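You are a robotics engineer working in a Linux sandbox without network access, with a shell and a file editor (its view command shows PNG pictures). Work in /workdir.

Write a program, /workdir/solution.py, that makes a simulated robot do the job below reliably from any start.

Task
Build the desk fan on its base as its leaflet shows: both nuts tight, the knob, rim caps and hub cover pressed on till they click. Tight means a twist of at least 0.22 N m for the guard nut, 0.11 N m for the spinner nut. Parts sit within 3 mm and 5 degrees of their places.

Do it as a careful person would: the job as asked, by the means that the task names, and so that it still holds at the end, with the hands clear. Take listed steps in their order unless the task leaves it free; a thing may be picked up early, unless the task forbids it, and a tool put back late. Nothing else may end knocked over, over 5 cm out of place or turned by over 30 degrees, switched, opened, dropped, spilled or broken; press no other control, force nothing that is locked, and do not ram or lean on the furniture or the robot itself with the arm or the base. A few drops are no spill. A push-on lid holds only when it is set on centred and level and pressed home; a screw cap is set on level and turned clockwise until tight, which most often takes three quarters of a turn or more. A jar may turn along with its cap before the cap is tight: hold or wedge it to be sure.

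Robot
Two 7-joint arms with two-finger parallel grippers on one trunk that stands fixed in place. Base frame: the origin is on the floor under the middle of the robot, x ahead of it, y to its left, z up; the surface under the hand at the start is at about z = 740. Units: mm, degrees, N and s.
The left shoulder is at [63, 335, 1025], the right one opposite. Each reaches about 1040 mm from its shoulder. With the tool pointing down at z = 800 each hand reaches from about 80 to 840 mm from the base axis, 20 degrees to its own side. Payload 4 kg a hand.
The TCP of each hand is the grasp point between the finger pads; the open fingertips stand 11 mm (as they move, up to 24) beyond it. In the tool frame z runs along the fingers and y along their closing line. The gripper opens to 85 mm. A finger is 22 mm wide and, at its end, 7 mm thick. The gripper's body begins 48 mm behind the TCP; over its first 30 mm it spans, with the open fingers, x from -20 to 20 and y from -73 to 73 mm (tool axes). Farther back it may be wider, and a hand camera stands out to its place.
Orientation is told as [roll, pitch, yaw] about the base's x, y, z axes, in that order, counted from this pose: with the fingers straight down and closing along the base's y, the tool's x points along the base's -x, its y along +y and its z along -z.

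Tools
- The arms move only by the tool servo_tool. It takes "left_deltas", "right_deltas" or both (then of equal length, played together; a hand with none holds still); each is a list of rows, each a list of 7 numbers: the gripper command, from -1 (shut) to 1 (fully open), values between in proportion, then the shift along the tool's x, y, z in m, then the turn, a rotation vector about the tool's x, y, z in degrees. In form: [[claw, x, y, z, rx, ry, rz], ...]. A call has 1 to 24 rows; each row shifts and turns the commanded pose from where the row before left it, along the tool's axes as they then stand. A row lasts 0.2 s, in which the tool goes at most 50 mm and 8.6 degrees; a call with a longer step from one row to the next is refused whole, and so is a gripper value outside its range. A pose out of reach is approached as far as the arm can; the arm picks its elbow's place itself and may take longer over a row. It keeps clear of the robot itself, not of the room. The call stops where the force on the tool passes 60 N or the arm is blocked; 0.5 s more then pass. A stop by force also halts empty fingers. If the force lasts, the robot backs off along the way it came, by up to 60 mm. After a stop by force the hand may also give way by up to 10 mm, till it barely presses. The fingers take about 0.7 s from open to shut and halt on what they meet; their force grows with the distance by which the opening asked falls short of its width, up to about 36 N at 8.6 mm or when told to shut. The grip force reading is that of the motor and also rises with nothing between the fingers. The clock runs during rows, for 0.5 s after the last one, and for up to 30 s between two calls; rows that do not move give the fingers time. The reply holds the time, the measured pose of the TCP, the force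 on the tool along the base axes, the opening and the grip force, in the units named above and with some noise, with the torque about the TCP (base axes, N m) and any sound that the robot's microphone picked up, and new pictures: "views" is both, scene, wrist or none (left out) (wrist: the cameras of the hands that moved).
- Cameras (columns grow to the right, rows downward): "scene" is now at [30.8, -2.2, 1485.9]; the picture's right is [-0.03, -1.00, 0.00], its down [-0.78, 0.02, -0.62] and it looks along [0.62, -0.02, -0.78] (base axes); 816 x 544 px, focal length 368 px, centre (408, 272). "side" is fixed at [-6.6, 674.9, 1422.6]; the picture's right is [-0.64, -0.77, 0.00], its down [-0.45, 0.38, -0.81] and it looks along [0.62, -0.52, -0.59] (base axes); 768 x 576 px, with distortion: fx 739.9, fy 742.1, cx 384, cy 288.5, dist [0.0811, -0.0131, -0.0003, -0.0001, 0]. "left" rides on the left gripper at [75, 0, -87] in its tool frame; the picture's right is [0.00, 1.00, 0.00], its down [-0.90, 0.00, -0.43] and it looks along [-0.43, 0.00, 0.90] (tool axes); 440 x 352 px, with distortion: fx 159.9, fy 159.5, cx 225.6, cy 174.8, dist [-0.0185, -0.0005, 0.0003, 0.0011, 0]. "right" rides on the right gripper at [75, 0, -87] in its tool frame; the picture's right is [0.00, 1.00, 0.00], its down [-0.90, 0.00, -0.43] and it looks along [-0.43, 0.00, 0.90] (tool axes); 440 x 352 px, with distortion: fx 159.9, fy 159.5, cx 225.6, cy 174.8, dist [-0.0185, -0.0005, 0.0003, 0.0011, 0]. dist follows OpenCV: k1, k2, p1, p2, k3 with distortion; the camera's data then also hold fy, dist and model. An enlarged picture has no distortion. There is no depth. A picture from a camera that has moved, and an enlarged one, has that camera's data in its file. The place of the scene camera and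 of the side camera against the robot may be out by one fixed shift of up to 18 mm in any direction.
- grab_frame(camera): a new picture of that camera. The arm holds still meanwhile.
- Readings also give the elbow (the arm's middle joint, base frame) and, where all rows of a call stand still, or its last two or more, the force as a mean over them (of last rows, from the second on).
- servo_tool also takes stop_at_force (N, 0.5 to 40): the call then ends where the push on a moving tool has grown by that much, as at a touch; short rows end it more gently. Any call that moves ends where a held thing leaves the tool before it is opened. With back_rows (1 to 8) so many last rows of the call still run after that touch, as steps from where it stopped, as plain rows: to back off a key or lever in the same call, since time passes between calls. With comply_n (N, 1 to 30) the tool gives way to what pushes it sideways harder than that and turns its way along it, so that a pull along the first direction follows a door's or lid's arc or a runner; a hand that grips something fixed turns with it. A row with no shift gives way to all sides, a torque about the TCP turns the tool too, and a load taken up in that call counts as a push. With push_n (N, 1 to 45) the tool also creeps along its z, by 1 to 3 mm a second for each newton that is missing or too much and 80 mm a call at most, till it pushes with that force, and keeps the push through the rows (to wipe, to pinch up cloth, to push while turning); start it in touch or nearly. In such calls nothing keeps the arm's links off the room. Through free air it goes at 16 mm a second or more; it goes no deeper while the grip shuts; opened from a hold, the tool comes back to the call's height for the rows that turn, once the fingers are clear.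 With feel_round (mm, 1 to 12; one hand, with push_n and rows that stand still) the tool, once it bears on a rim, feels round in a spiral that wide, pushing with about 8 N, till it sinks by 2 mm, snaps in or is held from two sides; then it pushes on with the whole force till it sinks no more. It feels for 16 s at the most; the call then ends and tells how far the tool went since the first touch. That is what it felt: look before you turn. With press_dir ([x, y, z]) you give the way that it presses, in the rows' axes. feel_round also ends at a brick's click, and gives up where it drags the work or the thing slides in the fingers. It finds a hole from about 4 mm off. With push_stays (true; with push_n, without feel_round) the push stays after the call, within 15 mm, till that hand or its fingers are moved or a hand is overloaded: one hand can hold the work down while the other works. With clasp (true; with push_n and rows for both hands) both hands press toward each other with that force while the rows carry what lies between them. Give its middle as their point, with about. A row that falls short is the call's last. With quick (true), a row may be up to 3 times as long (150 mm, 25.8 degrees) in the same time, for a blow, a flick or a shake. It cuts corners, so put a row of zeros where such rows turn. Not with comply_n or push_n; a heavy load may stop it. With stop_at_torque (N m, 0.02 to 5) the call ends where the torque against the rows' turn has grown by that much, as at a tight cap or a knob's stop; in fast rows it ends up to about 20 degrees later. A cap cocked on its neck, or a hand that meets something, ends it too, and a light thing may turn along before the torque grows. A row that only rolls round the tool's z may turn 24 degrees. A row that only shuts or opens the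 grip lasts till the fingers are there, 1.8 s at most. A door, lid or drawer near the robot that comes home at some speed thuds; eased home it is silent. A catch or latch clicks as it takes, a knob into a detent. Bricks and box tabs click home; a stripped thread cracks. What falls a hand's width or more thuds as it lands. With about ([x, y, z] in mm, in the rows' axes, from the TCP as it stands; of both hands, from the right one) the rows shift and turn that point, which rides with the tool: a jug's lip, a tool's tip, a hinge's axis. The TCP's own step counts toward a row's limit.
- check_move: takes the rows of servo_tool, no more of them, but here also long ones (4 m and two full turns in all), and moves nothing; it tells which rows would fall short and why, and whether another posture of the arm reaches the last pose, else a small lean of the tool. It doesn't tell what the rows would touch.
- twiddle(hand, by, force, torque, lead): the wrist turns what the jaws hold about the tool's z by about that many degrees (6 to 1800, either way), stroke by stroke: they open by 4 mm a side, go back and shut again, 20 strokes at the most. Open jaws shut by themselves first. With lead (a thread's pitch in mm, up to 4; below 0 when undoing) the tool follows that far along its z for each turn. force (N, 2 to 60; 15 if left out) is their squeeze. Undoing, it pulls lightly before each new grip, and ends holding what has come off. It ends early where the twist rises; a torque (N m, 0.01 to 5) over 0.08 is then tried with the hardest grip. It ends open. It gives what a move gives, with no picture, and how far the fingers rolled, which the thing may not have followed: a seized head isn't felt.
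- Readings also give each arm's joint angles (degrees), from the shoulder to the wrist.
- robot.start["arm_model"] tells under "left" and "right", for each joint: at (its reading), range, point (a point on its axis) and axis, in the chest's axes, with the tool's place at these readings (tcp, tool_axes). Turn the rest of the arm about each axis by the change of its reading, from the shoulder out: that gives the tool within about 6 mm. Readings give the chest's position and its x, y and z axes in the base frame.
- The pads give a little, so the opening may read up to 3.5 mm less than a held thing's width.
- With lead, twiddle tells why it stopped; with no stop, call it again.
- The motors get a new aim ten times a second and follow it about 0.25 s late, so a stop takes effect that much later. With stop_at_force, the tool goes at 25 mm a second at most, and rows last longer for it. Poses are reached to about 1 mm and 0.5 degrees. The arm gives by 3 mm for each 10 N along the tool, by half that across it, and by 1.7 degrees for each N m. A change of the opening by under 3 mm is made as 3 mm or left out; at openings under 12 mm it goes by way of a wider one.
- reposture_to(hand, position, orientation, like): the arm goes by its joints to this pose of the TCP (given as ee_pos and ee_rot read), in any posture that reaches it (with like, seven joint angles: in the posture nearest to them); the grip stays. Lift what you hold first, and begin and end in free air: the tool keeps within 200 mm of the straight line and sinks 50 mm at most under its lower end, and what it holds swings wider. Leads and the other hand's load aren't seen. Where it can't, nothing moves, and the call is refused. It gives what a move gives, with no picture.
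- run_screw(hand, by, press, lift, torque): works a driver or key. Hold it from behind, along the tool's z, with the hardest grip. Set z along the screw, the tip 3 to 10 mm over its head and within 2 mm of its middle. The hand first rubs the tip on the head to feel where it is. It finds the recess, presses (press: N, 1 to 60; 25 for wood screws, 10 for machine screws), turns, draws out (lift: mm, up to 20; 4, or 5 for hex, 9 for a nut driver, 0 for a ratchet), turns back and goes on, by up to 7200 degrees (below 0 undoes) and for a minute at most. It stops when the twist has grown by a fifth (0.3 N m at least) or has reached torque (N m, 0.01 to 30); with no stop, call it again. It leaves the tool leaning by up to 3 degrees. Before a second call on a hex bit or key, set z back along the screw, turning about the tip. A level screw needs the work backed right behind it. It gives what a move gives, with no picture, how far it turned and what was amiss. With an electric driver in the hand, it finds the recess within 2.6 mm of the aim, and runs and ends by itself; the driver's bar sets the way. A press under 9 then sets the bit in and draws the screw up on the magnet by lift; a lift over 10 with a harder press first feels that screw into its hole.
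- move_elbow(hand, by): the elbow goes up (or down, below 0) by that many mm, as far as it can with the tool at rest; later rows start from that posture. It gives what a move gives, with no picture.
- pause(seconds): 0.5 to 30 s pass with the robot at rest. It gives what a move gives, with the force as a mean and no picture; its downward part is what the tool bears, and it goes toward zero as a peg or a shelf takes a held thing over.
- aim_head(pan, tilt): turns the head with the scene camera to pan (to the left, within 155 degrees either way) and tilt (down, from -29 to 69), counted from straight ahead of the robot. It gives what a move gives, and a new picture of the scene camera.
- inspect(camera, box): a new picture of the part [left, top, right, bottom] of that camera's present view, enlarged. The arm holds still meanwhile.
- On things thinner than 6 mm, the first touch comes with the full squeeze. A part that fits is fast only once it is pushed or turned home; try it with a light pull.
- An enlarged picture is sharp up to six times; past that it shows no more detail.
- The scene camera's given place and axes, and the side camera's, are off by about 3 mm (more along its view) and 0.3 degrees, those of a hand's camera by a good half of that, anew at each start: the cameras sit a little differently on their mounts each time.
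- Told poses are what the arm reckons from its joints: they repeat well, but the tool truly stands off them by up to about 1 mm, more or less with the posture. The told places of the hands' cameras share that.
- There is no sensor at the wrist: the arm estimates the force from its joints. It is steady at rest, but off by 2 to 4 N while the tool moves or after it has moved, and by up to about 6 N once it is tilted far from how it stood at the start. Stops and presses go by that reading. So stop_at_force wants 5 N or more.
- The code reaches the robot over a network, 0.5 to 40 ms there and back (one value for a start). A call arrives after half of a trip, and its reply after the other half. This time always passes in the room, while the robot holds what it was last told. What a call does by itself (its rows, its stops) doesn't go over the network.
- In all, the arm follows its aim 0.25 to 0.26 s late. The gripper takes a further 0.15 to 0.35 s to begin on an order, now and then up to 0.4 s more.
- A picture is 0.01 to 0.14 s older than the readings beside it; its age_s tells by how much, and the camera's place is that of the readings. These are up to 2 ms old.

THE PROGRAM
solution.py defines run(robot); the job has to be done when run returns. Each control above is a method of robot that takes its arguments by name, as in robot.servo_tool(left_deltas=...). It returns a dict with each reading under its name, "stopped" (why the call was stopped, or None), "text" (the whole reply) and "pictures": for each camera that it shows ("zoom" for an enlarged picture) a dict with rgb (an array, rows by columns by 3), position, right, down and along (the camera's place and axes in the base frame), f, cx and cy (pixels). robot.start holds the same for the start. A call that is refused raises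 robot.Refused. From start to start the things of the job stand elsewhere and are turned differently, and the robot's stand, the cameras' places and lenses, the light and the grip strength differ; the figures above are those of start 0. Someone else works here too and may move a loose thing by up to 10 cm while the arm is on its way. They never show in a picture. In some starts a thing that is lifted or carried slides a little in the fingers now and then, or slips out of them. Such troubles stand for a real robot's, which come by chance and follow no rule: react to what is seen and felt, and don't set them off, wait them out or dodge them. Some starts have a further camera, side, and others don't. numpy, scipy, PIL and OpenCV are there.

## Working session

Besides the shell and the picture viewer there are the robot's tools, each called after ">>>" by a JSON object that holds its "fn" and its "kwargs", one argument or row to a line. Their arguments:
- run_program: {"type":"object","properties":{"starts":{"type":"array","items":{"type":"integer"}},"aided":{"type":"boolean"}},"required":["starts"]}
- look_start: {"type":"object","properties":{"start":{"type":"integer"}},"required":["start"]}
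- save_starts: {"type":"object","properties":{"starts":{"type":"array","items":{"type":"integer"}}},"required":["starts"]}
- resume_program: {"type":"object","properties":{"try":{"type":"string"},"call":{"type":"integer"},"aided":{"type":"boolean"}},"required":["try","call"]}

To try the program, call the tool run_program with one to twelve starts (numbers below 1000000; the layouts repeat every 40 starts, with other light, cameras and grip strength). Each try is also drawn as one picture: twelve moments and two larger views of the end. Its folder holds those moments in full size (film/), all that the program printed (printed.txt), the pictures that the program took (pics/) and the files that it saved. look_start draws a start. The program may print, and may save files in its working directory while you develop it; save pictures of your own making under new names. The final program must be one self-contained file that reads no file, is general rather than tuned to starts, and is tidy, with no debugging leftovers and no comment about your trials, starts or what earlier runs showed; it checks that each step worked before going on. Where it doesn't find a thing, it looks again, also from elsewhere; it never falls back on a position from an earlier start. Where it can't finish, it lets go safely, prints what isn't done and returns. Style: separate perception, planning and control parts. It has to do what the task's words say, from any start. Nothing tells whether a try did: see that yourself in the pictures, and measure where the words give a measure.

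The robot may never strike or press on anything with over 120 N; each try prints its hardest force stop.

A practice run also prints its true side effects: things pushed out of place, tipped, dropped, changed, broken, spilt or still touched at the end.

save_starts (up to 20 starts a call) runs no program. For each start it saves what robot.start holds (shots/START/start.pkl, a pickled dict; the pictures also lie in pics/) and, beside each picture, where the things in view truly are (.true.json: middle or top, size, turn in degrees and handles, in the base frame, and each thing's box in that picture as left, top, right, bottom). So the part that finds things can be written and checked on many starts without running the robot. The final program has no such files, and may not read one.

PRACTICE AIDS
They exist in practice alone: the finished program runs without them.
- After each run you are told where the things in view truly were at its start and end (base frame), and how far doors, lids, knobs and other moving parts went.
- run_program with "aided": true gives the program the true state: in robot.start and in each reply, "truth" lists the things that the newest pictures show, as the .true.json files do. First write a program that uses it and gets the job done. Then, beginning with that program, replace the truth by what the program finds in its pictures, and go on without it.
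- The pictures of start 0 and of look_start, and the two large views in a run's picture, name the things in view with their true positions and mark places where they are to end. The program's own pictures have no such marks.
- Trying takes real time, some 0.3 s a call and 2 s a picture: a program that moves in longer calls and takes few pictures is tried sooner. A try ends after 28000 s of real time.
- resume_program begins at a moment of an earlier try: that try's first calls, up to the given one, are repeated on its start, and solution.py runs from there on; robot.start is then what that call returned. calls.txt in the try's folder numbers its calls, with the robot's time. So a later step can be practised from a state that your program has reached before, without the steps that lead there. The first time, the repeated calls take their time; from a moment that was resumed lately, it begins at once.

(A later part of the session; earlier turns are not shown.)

>>> {"fn": "run_program", "kwargs": {
  "starts": [4,12,15,3,6,11,20,31,33,38],
  "aided": true
}}

```text
start 4: the program ran to its end; ended at 240 s after 159 calls; force stops 0; side effects: none; picture: runs/058_start4/film.png
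truly, at the start (base frame, mm): desk fan base middle [633.0, 71.0, 818.0], turned -78.0 degrees; pegged fan guard middle [621.0, 281.0, 770.0], turned -90.0 degrees; fan propeller middle [533.0, -135.0, 757.0], turned -78.0 degrees; domed fan guard middle [635.0, -308.0, 767.0], turned -89.0 degrees; guard nut middle [675.0, 421.0, 750.0], turned -90.0 degrees; spinner nut middle [605.0, 421.0, 751.0], turned -90.0 degrees; rim cap middle [488.0, 365.0, 751.0], turned -90.0 degrees; rim cap middle [489.0, 315.0, 751.0], turned -90.0 degrees; rim cap middle [489.0, 265.0, 751.0], turned -90.0 degrees; rim cap middle [489.0, 215.0, 751.0], turned -90.0 degrees; hub cover middle [509.0, -356.0, 752.0], turned 177.0 degrees; fan speed knob middle [474.0, 527.0, 748.0], turned 132.0 degrees; fan blade tray middle [591.0, -236.0, 745.0], turned -89.0 degrees; fan nuts tray middle [591.0, 321.0, 745.0], turned -90.0 degrees; desk fan leaflet middle [863.0, -219.0, 873.0], turned -92.0 degrees
truly, at the end (base frame, mm): desk fan base middle [384.0, 27.0, 818.0], turned -78.0 degrees; pegged fan guard middle [414.0, 34.0, 866.0], turned -78.0 degrees; fan propeller middle [418.0, 28.0, 876.0], turned -58.0 degrees; domed fan guard middle [635.0, -308.0, 767.0], turned -89.0 degrees; guard nut middle [414.0, 34.0, 857.0], turned -152.0 degrees; spinner nut middle [605.0, 421.0, 751.0], turned -90.0 degrees; rim cap middle [488.0, 365.0, 751.0], turned -90.0 degrees; rim cap middle [489.0, 315.0, 751.0], turned -90.0 degrees; rim cap middle [489.0, 265.0, 751.0], turned -90.0 degrees; rim cap middle [489.0, 215.0, 751.0], turned -90.0 degrees; hub cover middle [509.0, -356.0, 752.0], turned 177.0 degrees; fan speed knob middle [474.0, 527.0, 748.0], turned 132.0 degrees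; stock card middle [90.0, -567.0, 851.0], turned -176.0 degrees; fan nuts tray middle [591.0, 321.0, 745.0], turned -90.0 degrees
drop 1 propeller: rel [ -2.   7. 136.] tilt 0

start 12: the program ran to its end; ended at 232 s after 149 calls; force stops 0; side effects: none; picture: runs/058_start12/film.png
truly, at the start (base frame, mm): desk fan base middle [574.0, 90.0, 818.0], turned -91.0 degrees; pegged fan guard middle [641.0, 285.0, 770.0], turned -90.0 degrees; fan propeller middle [554.0, -122.0, 757.0], turned -94.0 degrees; domed fan guard middle [643.0, -278.0, 767.0], turned -94.0 degrees; guard nut middle [696.0, 425.0, 750.0], turned -90.0 degrees; spinner nut middle [626.0, 425.0, 751.0], turned -90.0 degrees; rim cap middle [509.0, 370.0, 751.0], turned -90.0 degrees; rim cap middle [509.0, 320.0, 751.0], turned -90.0 degrees; rim cap middle [509.0, 270.0, 751.0], turned -90.0 degrees; rim cap middle [509.0, 220.0, 751.0], turned -90.0 degrees; hub cover middle [515.0, -322.0, 752.0], turned -82.0 degrees; fan speed knob middle [458.0, 494.0, 748.0], turned -136.0 degrees; fan nuts tray middle [611.0, 325.0, 745.0], turned -90.0 degrees; fan blade tray middle [604.0, -203.0, 745.0], turned -94.0 degrees
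truly, at the end (base frame, mm): desk fan base middle [406.0, 40.0, 818.0], turned -91.0 degrees; pegged fan guard middle [436.0, 39.0, 866.0], turned -91.0 degrees; fan propeller middle [438.0, 32.0, 876.0], turned -83.0 degrees; domed fan guard middle [643.0, -278.0, 767.0], turned -94.0 degrees; guard nut middle [437.0, 40.0, 857.0], turned -118.0 degrees; spinner nut middle [626.0, 425.0, 751.0], turned -90.0 degrees; rim cap middle [509.0, 370.0, 751.0], turned -90.0 degrees; rim cap middle [509.0, 320.0, 751.0], turned -90.0 degrees; rim cap middle [509.0, 270.0, 751.0], turned -90.0 degrees; rim cap middle [509.0, 220.0, 751.0], turned -90.0 degrees; hub cover middle [515.0, -322.0, 752.0], turned -82.0 degrees; fan speed knob middle [458.0, 494.0, 748.0], turned -136.0 degrees; stock card middle [90.0, -567.0, 851.0], turned -176.0 degrees; fan nuts tray middle [611.0, 325.0, 745.0], turned -90.0 degrees
drop 1 propeller: rel [ -3.   6. 136.] tilt 0

start 15: the program ran to its end; ended at 2532 s after 1127 calls; force stops 0; side effects: dfan rear was dropped, not set down; picture: runs/058_start15/film.png
truly, at the start (base frame, mm): desk fan base middle [688.0, 20.0, 818.0], turned 95.0 degrees; pegged fan guard middle [660.0, 240.0, 770.0], turned -91.0 degrees; fan propeller middle [589.0, -214.0, 757.0], turned -86.0 degrees; domed fan guard middle [698.0, -356.0, 767.0], turned -86.0 degrees; guard nut middle [718.0, 379.0, 750.0], turned -91.0 degrees; spinner nut middle [648.0, 380.0, 751.0], turned -91.0 degrees; rim cap middle [530.0, 328.0, 751.0], turned -91.0 degrees; rim cap middle [529.0, 278.0, 751.0], turned -91.0 degrees; rim cap middle [527.0, 228.0, 751.0], turned -91.0 degrees; rim cap middle [526.0, 178.0, 751.0], turned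 -91.0 degrees; hub cover middle [715.0, -216.0, 752.0], turned -56.0 degrees; fan speed knob middle [518.0, 494.0, 748.0], turned 76.0 degrees; fan nuts tray middle [631.0, 281.0, 745.0], turned -91.0 degrees; fan blade tray middle [650.0, -288.0, 745.0], turned -86.0 degrees
truly, at the end (base frame, mm): desk fan base middle [538.0, -22.0, 818.0], turned 95.0 degrees; pegged fan guard middle [507.0, -25.0, 866.0], turned 94.0 degrees; fan propeller middle [581.0, -214.0, 757.0], turned -86.0 degrees; domed fan guard middle [698.0, -356.0, 767.0], turned -86.0 degrees; guard nut middle [719.0, 379.0, 750.0], turned -91.0 degrees; spinner nut middle [653.0, 388.0, 751.0], turned -90.0 degrees; rim cap middle [537.0, 324.0, 751.0], turned -90.0 degrees; rim cap middle [530.0, 277.0, 751.0], turned -91.0 degrees; rim cap middle [531.0, 227.0, 751.0], turned -92.0 degrees; rim cap middle [531.0, 178.0, 751.0], turned -91.0 degrees; hub cover middle [715.0, -216.0, 752.0], turned -56.0 degrees; fan speed knob middle [528.0, 504.0, 748.0], turned 68.0 degrees; stock card middle [140.0, -617.0, 851.0], turned -176.0 degrees
drop 1 pegged guard: rel [114. 141.  36.] tilt 10
drop 2 pegged guard: rel [173.  49.  42.] tilt 15
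drop 3 pegged guard: rel [ -61. -149.   34.] tilt 7
drop 4 pegged guard: rel [-66. 205.  32.] tilt 5
drop 5 pegged guard: rel [ 56. 143.  38.] tilt 8

start 3: the program ran to its end; ended at 831 s after 415 calls; force stops 0; side effects: none; picture: runs/058_start3/film.png
truly, at the start (base frame, mm): desk fan base middle [720.0, -22.0, 818.0], turned 101.0 degrees; pegged fan guard middle [741.0, 185.0, 770.0], turned -90.0 degrees; fan propeller middle [640.0, -247.0, 757.0], turned -89.0 degrees; domed fan guard middle [739.0, -395.0, 767.0], turned -89.0 degrees; guard nut middle [796.0, 325.0, 750.0], turned -90.0 degrees; spinner nut middle [726.0, 325.0, 751.0], turned -90.0 degrees; rim cap middle [609.0, 270.0, 751.0], turned -90.0 degrees; rim cap middle [609.0, 220.0, 751.0], turned -90.0 degrees; rim cap middle [609.0, 170.0, 751.0], turned -90.0 degrees; rim cap middle [609.0, 120.0, 751.0], turned -90.0 degrees; hub cover middle [583.0, -416.0, 752.0], turned 76.0 degrees; fan speed knob middle [637.0, 416.0, 748.0], turned -131.0 degrees
truly, at the end (base frame, mm): desk fan base middle [531.0, -32.0, 818.0], turned 101.0 degrees; pegged fan guard middle [501.0, -38.0, 866.0], turned -79.0 degrees; fan propeller middle [505.0, -44.0, 876.0], turned -58.0 degrees; domed fan guard middle [501.0, -38.0, 900.0], turned -169.0 degrees; guard nut middle [501.0, -38.0, 857.0], turned -126.0 degrees; spinner nut middle [726.0, 325.0, 751.0], turned -90.0 degrees; rim cap middle [609.0, 270.0, 751.0], turned -90.0 degrees; rim cap middle [609.0, 220.0, 751.0], turned -90.0 degrees; rim cap middle [609.0, 170.0, 751.0], turned -90.0 degrees; rim cap middle [609.0, 120.0, 751.0], turned -90.0 degrees; hub cover middle [583.0, -416.0, 752.0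], turned 76.0 degrees; fan speed knob middle [637.0, 416.0, 748.0], turned -131.0 degrees; stock card middle [190.0, -667.0, 851.0], turned -176.0 degrees
drop 1 domed guard: rel [ -43. -173.   30.] tilt 4
drop 2 domed guard: rel [-60. -44. 148.] tilt 18
drop 3 domed guard: rel [ 144. -295.   27.] tilt 0
drop 4 domed guard: rel [  1.   1. 160.] tilt 0

start 6: the program ran to its end; ended at 282 s after 182 calls; force stops 0; side effects: none; picture: runs/058_start6/film.png
truly, at the start (base frame, mm): desk fan base middle [691.0, 31.0, 818.0], turned 82.0 degrees; pegged fan guard middle [691.0, 235.0, 770.0], turned -90.0 degrees; fan propeller middle [612.0, -182.0, 757.0], turned -90.0 degrees; domed fan guard middle [709.0, -332.0, 767.0], turned -90.0 degrees; guard nut middle [746.0, 375.0, 750.0], turned -90.0 degrees; spinner nut middle [676.0, 375.0, 751.0], turned -90.0 degrees; rim cap middle [559.0, 320.0, 751.0], turned -90.0 degrees; rim cap middle [559.0, 270.0, 751.0], turned -90.0 degrees; rim cap middle [559.0, 220.0, 751.0], turned -90.0 degrees; rim cap middle [559.0, 170.0, 751.0], turned -90.0 degrees; hub cover middle [576.0, -366.0, 752.0], turned -118.0 degrees; fan speed knob middle [572.0, 466.0, 748.0], turned -60.0 degrees; fan nuts tray middle [661.0, 275.0, 745.0], turned -90.0 degrees; fan blade tray middle [666.0, -260.0, 745.0], turned -90.0 degrees
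truly, at the end (base frame, mm): desk fan base middle [507.0, -11.0, 818.0], turned 82.0 degrees; pegged fan guard middle [477.0, -7.0, 866.0], turned -98.0 degrees; fan propeller middle [474.0, 0.0, 876.0], turned 112.0 degrees; domed fan guard middle [709.0, -332.0, 767.0], turned -90.0 degrees; guard nut middle [477.0, -7.0, 857.0], turned -125.0 degrees; spinner nut middle [676.0, 375.0, 751.0], turned -90.0 degrees; rim cap middle [559.0, 320.0, 751.0], turned -90.0 degrees; rim cap middle [559.0, 270.0, 751.0], turned -90.0 degrees; rim cap middle [559.0, 220.0, 751.0], turned -90.0 degrees; rim cap middle [559.0, 170.0, 751.0], turned -90.0 degrees; hub cover middle [576.0, -366.0, 752.0], turned -118.0 degrees; fan speed knob middle [572.0, 466.0, 748.0], turned -60.0 degrees; stock card middle [140.0, -617.0, 851.0], turned -176.0 degrees
drop 1 propeller: rel [ -17. -209.   13.] tilt 180
drop 2 propeller: rel [ -2.   5. 136.] tilt 180

start 11: the program ran to its end; ended at 530 s after 341 calls; force stops 0; side effects: none; picture: runs/058_start11/film.png
truly, at the start (base frame, mm): desk fan base middle [544.0, 84.0, 818.0], turned 84.0 degrees; pegged fan guard middle [610.0, 291.0, 770.0], turned -88.0 degrees; fan propeller middle [553.0, -154.0, 757.0], turned -89.0 degrees; domed fan guard middle [653.0, -301.0, 767.0], turned -89.0 degrees; guard nut middle [661.0, 433.0, 750.0], turned -88.0 degrees; spinner nut middle [591.0, 431.0, 751.0], turned -88.0 degrees; rim cap middle [476.0, 372.0, 751.0], turned -88.0 degrees; rim cap middle [477.0, 322.0, 751.0], turned -88.0 degrees; rim cap middle [479.0, 272.0, 751.0], turned -88.0 degrees; rim cap middle [480.0, 222.0, 751.0], turned -88.0 degrees; hub cover middle [510.0,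 -343.0, 752.0], turned -122.0 degrees; fan speed knob middle [524.0, 452.0, 752.0], turned 29.0 degrees; fan nuts tray middle [579.0, 330.0, 745.0], turned -88.0 degrees; fan blade tray middle [609.0, -230.0, 745.0], turned -89.0 degrees
truly, at the end (base frame, mm): desk fan base middle [514.0, 25.0, 818.0], turned 84.0 degrees; pegged fan guard middle [490.0, 22.0, 869.0], turned -91.0 degrees; fan propeller middle [526.0, -19.0, 868.0], turned 49.0 degrees; domed fan guard middle [653.0, -302.0, 767.0], turned -89.0 degrees; guard nut middle [484.0, 29.0, 857.0], turned -123.0 degrees; spinner nut middle [591.0, 431.0, 751.0], turned -88.0 degrees; rim cap middle [476.0, 372.0, 751.0], turned -88.0 degrees; rim cap middle [477.0, 322.0, 751.0], turned -88.0 degrees; rim cap middle [479.0, 272.0, 751.0], turned -88.0 degrees; rim cap middle [480.0, 222.0, 751.0], turned -88.0 degrees; hub cover middle [510.0, -343.0, 752.0], turned -122.0 degrees; fan speed knob middle [524.0, 452.0, 752.0], turned 29.0 degrees; stock card middle [90.0, -567.0, 851.0], turned -176.0 degrees; fan nuts tray middle [579.0, 330.0, 745.0], turned -88.0 degrees
drop 1 propeller: rel [  43. -174.   17.] tilt 180
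drop 2 propeller: rel [  63. -244.   18.] tilt 3
drop 3 propeller: rel [  52. -138.   17.] tilt 180
drop 4 propeller: rel [ 43. -48. 128.] tilt 177
FAILED: the fan is not in sight
Not done

start 20: the program ran to its end; ended at 575 s after 321 calls; force stops 0; side effects: dfan rear was dropped, not set down; picture: runs/058_start20/film.png
truly, at the start (base frame, mm): desk fan base middle [660.0, -67.0, 818.0], turned 86.0 degrees; pegged fan guard middle [668.0, 140.0, 770.0], turned -87.0 degrees; fan propeller middle [489.0, -353.0, 755.0], turned 158.0 degrees; domed fan guard middle [674.0, -453.0, 767.0], turned -168.0 degrees; guard nut middle [715.0, 283.0, 750.0], turned -87.0 degrees; spinner nut middle [645.0, 279.0, 751.0], turned -87.0 degrees; rim cap middle [531.0, 218.0, 751.0], turned -87.0 degrees; rim cap middle [534.0, 168.0, 751.0], turned -87.0 degrees; rim cap middle [537.0, 118.0, 751.0], turned -87.0 degrees; rim cap middle [539.0, 68.0, 751.0], turned -87.0 degrees; hub cover middle [677.0, -306.0, 752.0], turned -171.0 degrees; fan speed knob middle [533.0, 403.0, 748.0], turned -164.0 degrees; fan nuts tray middle [636.0, 178.0, 745.0], turned -87.0 degrees
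truly, at the end (base frame, mm): desk fan base middle [470.0, -98.0, 818.0], turned 85.0 degrees; pegged fan guard middle [440.0, -95.0, 866.0], turned -95.0 degrees; fan propeller middle [489.0, -353.0, 755.0], turned 158.0 degrees; domed fan guard middle [674.0, -453.0, 767.0], turned -168.0 degrees; guard nut middle [715.0, 283.0, 750.0], turned -87.0 degrees; spinner nut middle [646.0, 279.0, 751.0], turned -87.0 degrees; rim cap middle [532.0, 218.0, 751.0], turned -87.0 degrees; rim cap middle [534.0, 168.0, 751.0], turned -87.0 degrees; rim cap middle [537.0, 118.0, 751.0], turned -87.0 degrees; rim cap middle [539.0, 68.0, 751.0], turned -87.0 degrees; hub cover middle [677.0, -306.0, 752.0], turned -171.0 degrees; fan speed knob middle [533.0, 403.0, 748.0], turned -164.0 degrees; stock card middle [140.0, -717.0, 851.0], turned -176.0 degrees; fan blade tray middle [658.0, -397.0, 745.0], turned -94.0 degrees
drop 1 pegged guard: rel [209. 262.  30.] tilt 0
drop 2 pegged guard: rel [207. 279.  30.] tilt 0
drop 3 pegged guard: rel [165.  67.  42.] tilt 16
drop 4 pegged guard: rel [-69. 487.  26.] tilt 0
drop 5 pegged guard: rel [-72. 504.  26.] tilt 0

start 31: the program ran to its end; ended at 417 s after 241 calls; force stops 0; side effects: dfan rear was dropped, not set down; picture: runs/058_start31/film.png
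truly, at the start (base frame, mm): desk fan base middle [672.0, -42.0, 818.0], turned -86.0 degrees; pegged fan guard middle [666.0, 175.0, 770.0], turned -95.0 degrees; fan propeller middle [613.0, -226.0, 757.0], turned -90.0 degrees; domed fan guard middle [711.0, -375.0, 767.0], turned -90.0 degrees; guard nut middle [732.0, 310.0, 750.0], turned -95.0 degrees; spinner nut middle [663.0, 315.0, 751.0], turned -95.0 degrees; rim cap middle [541.0, 270.0, 751.0], turned -95.0 degrees; rim cap middle [537.0, 220.0, 751.0], turned -95.0 degrees; rim cap middle [533.0, 170.0, 751.0], turned -95.0 degrees; rim cap middle [529.0, 121.0, 751.0], turned -95.0 degrees; hub cover middle [780.0, -254.0, 752.0], turned -74.0 degrees; fan speed knob middle [607.0, 449.0, 748.0], turned 52.0 degrees; fan nuts tray middle [639.0, 217.0, 745.0], turned -95.0 degrees; fan blade tray middle [668.0, -303.0, 745.0], turned -90.0 degrees
truly, at the end (base frame, mm): desk fan base middle [443.0, -72.0, 818.0], turned -86.0 degrees; pegged fan guard middle [474.0, -70.0, 866.0], turned -86.0 degrees; fan propeller middle [613.0, -226.0, 757.0], turned -90.0 degrees; domed fan guard middle [711.0, -375.0, 767.0], turned -90.0 degrees; guard nut middle [732.0, 310.0, 750.0], turned -95.0 degrees; spinner nut middle [663.0, 315.0, 751.0], turned -95.0 degrees; rim cap middle [541.0, 270.0, 751.0], turned -95.0 degrees; rim cap middle [537.0, 220.0, 751.0], turned -95.0 degrees; rim cap middle [533.0, 170.0, 751.0], turned -95.0 degrees; rim cap middle [529.0, 121.0, 751.0], turned -95.0 degrees; hub cover middle [780.0, -254.0, 752.0], turned -74.0 degrees; fan speed knob middle [607.0, 449.0, 748.0], turned 52.0 degrees; stock card middle [140.0, -667.0, 851.0], turned -176.0 degrees
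drop 1 pegged guard: rel [ 34. 145.  26.] tilt 0
drop 2 pegged guard: rel [  86. -212.   26.] tilt 0
drop 3 pegged guard: rel [ 126. -190.   26.] tilt 0
drop 4 pegged guard: rel [  1.  -6. 128.] tilt 5
drop 5 pegged guard: rel [103. 413.  26.] tilt 0

start 33: the program ran to its end; ended at 708 s after 467 calls; force stops 0; side effects: none; picture: runs/058_start33/film.png
truly, at the start (base frame, mm): desk fan base middle [683.0, -25.0, 818.0], turned -90.0 degrees; pegged fan guard middle [729.0, 174.0, 770.0], turned -92.0 degrees; fan propeller middle [642.0, -221.0, 757.0], turned -87.0 degrees; domed fan guard middle [748.0, -365.0, 767.0], turned -87.0 degrees; guard nut middle [789.0, 312.0, 750.0], turned -92.0 degrees; spinner nut middle [719.0, 314.0, 751.0], turned -92.0 degrees; rim cap middle [600.0, 264.0, 751.0], turned -92.0 degrees; rim cap middle [598.0, 214.0, 751.0], turned -92.0 degrees; rim cap middle [596.0, 164.0, 751.0], turned -92.0 degrees; rim cap middle [594.0, 114.0, 751.0], turned -92.0 degrees; hub cover middle [808.0, -240.0, 752.0], turned 171.0 degrees; fan speed knob middle [597.0, 437.0, 748.0], turned -123.0 degrees; fan blade tray middle [701.0, -295.0, 745.0], turned -87.0 degrees; fan nuts tray middle [700.0, 215.0, 745.0], turned -92.0 degrees
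truly, at the end (base frame, mm): desk fan base middle [460.0, -55.0, 818.0], turned -91.0 degrees; pegged fan guard middle [491.0, -49.0, 868.0], turned -88.0 degrees; fan propeller middle [484.0, -52.0, 876.0], turned 159.0 degrees; domed fan guard middle [748.0, -365.0, 767.0], turned -87.0 degrees; guard nut middle [491.0, -55.0, 857.0], turned -136.0 degrees; spinner nut middle [719.0, 314.0, 751.0], turned -92.0 degrees; rim cap middle [600.0, 264.0, 751.0], turned -92.0 degrees; rim cap middle [598.0, 214.0, 751.0], turned -92.0 degrees; rim cap middle [596.0, 164.0, 751.0], turned -92.0 degrees; rim cap middle [594.0, 114.0, 751.0], turned -92.0 degrees; hub cover middle [808.0, -240.0, 752.0], turned 171.0 degrees; fan speed knob middle [597.0, 437.0, 748.0], turned -123.0 degrees; stock card middle [190.0, -667.0, 851.0], turned -176.0 degrees
drop 1 propeller: rel [-10.  63. 144.] tilt 9
drop 2 propeller: rel [-38. 168.  19.] tilt 6
drop 3 propeller: rel None tilt None
drop 4 propeller: rel [ 76. 116.  13.] tilt 180
drop 5 propeller: rel [ 21. 214.  13.] tilt 0
FAILED: the propeller is not on its seat
Not done

start 38: the program ran to its end; ended at 250 s after 164 calls; force stops 0; side effects: none; picture: runs/058_start38/film.png
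truly, at the start (base frame, mm): desk fan base middle [624.0, -31.0, 818.0], turned -103.0 degrees; pegged fan guard middle [641.0, 185.0, 770.0], turned -90.0 degrees; fan propeller middle [549.0, -235.0, 757.0], turned -89.0 degrees; domed fan guard middle [650.0, -392.0, 767.0], turned 1.0 degrees; guard nut middle [696.0, 325.0, 750.0], turned -90.0 degrees; spinner nut middle [626.0, 325.0, 751.0], turned -90.0 degrees; rim cap middle [509.0, 270.0, 751.0], turned -90.0 degrees; rim cap middle [509.0, 220.0, 751.0], turned -90.0 degrees; rim cap middle [509.0, 170.0, 751.0], turned -90.0 degrees; rim cap middle [509.0, 120.0, 751.0], turned -90.0 degrees; hub cover middle [515.0, -346.0, 752.0], turned -15.0 degrees; fan speed knob middle [505.0, 414.0, 748.0], turned -111.0 degrees; fan nuts tray middle [611.0, 225.0, 745.0], turned -90.0 degrees; fan blade tray middle [606.0, -311.0, 745.0], turned -89.0 degrees; teal t-shirt middle [864.0, 93.0, 788.0], its own corners (two of the hem, then the upper outer ends) [[770.0, 84.0, 749.0], [874.0, 112.0, 746.0], [783.0, -36.0, 756.0], [795.0, 152.0, 745.0]], the middle of its top edge [974.0, 60.0, 749.0], 12% lying open
truly, at the end (base frame, mm): desk fan base middle [412.0, -51.0, 818.0], turned -104.0 degrees; pegged fan guard middle [443.0, -58.0, 866.0], turned -103.0 degrees; fan propeller middle [445.0, -66.0, 876.0], turned -74.0 degrees; domed fan guard middle [650.0, -392.0, 767.0], turned 1.0 degrees; guard nut middle [442.0, -58.0, 857.0], turned -144.0 degrees; spinner nut middle [626.0, 325.0, 751.0], turned -90.0 degrees; rim cap middle [509.0, 270.0, 751.0], turned -90.0 degrees; rim cap middle [509.0, 220.0, 751.0], turned -90.0 degrees; rim cap middle [509.0, 170.0, 751.0], turned -90.0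 degrees; rim cap middle [509.0, 120.0, 751.0], turned -90.0 degrees; hub cover middle [515.0, -346.0, 752.0], turned -15.0 degrees; fan speed knob middle [505.0, 414.0, 748.0], turned -111.0 degrees; stock card middle [90.0, -667.0, 851.0], turned -176.0 degrees; fan blade tray middle [606.0, -311.0, 745.0], turned -89.0 degrees
drop 1 propeller: rel [-143.  152.   17.] tilt 0
drop 2 propeller: rel [ -4.   6. 136.] tilt 0
```

```bash
cd /workdir; ls; wc -l src/*.py
```

```text
__pycache__
bak
mk.sh
pics
runs
shots
solution.py
src
start0
tmp
tr.sh
    92 src/a_head.py
   139 src/b_solids.py
   143 src/c_parts.py
   205 src/d_fit.py
   233 src/e_survey.py
   168 src/f_measure.py
   401 src/g_plan.py
   316 src/h_control.py
   534 src/z_job.py
  2231 total
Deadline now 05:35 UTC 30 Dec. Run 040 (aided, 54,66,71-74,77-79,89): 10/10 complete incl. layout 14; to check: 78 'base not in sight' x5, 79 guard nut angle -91
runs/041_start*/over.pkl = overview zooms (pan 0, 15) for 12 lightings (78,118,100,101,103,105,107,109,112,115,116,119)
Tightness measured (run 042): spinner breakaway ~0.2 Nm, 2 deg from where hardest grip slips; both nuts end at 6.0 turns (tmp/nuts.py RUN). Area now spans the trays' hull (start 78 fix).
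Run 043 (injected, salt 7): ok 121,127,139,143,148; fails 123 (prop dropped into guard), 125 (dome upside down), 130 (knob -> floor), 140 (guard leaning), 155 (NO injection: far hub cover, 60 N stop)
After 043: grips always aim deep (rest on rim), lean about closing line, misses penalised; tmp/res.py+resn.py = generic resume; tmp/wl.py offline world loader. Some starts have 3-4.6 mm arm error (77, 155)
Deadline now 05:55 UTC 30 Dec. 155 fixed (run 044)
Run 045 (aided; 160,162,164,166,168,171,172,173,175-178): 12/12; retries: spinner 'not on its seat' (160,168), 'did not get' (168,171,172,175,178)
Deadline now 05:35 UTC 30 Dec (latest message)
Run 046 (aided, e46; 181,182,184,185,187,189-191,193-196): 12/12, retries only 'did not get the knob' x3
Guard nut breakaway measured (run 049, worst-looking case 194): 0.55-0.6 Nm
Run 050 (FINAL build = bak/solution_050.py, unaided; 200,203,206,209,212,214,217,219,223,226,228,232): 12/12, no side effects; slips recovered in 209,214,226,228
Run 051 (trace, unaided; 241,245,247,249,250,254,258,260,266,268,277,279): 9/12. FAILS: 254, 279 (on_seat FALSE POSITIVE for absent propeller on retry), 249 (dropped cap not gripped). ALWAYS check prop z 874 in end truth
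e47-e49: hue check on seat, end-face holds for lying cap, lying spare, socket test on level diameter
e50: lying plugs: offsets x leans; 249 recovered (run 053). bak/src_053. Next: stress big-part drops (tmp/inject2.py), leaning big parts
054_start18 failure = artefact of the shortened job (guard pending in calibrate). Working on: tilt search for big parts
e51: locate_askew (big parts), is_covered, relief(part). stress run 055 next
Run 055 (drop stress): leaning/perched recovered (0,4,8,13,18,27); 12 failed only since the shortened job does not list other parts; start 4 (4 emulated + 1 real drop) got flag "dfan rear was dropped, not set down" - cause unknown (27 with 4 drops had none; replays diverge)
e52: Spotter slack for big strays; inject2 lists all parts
```

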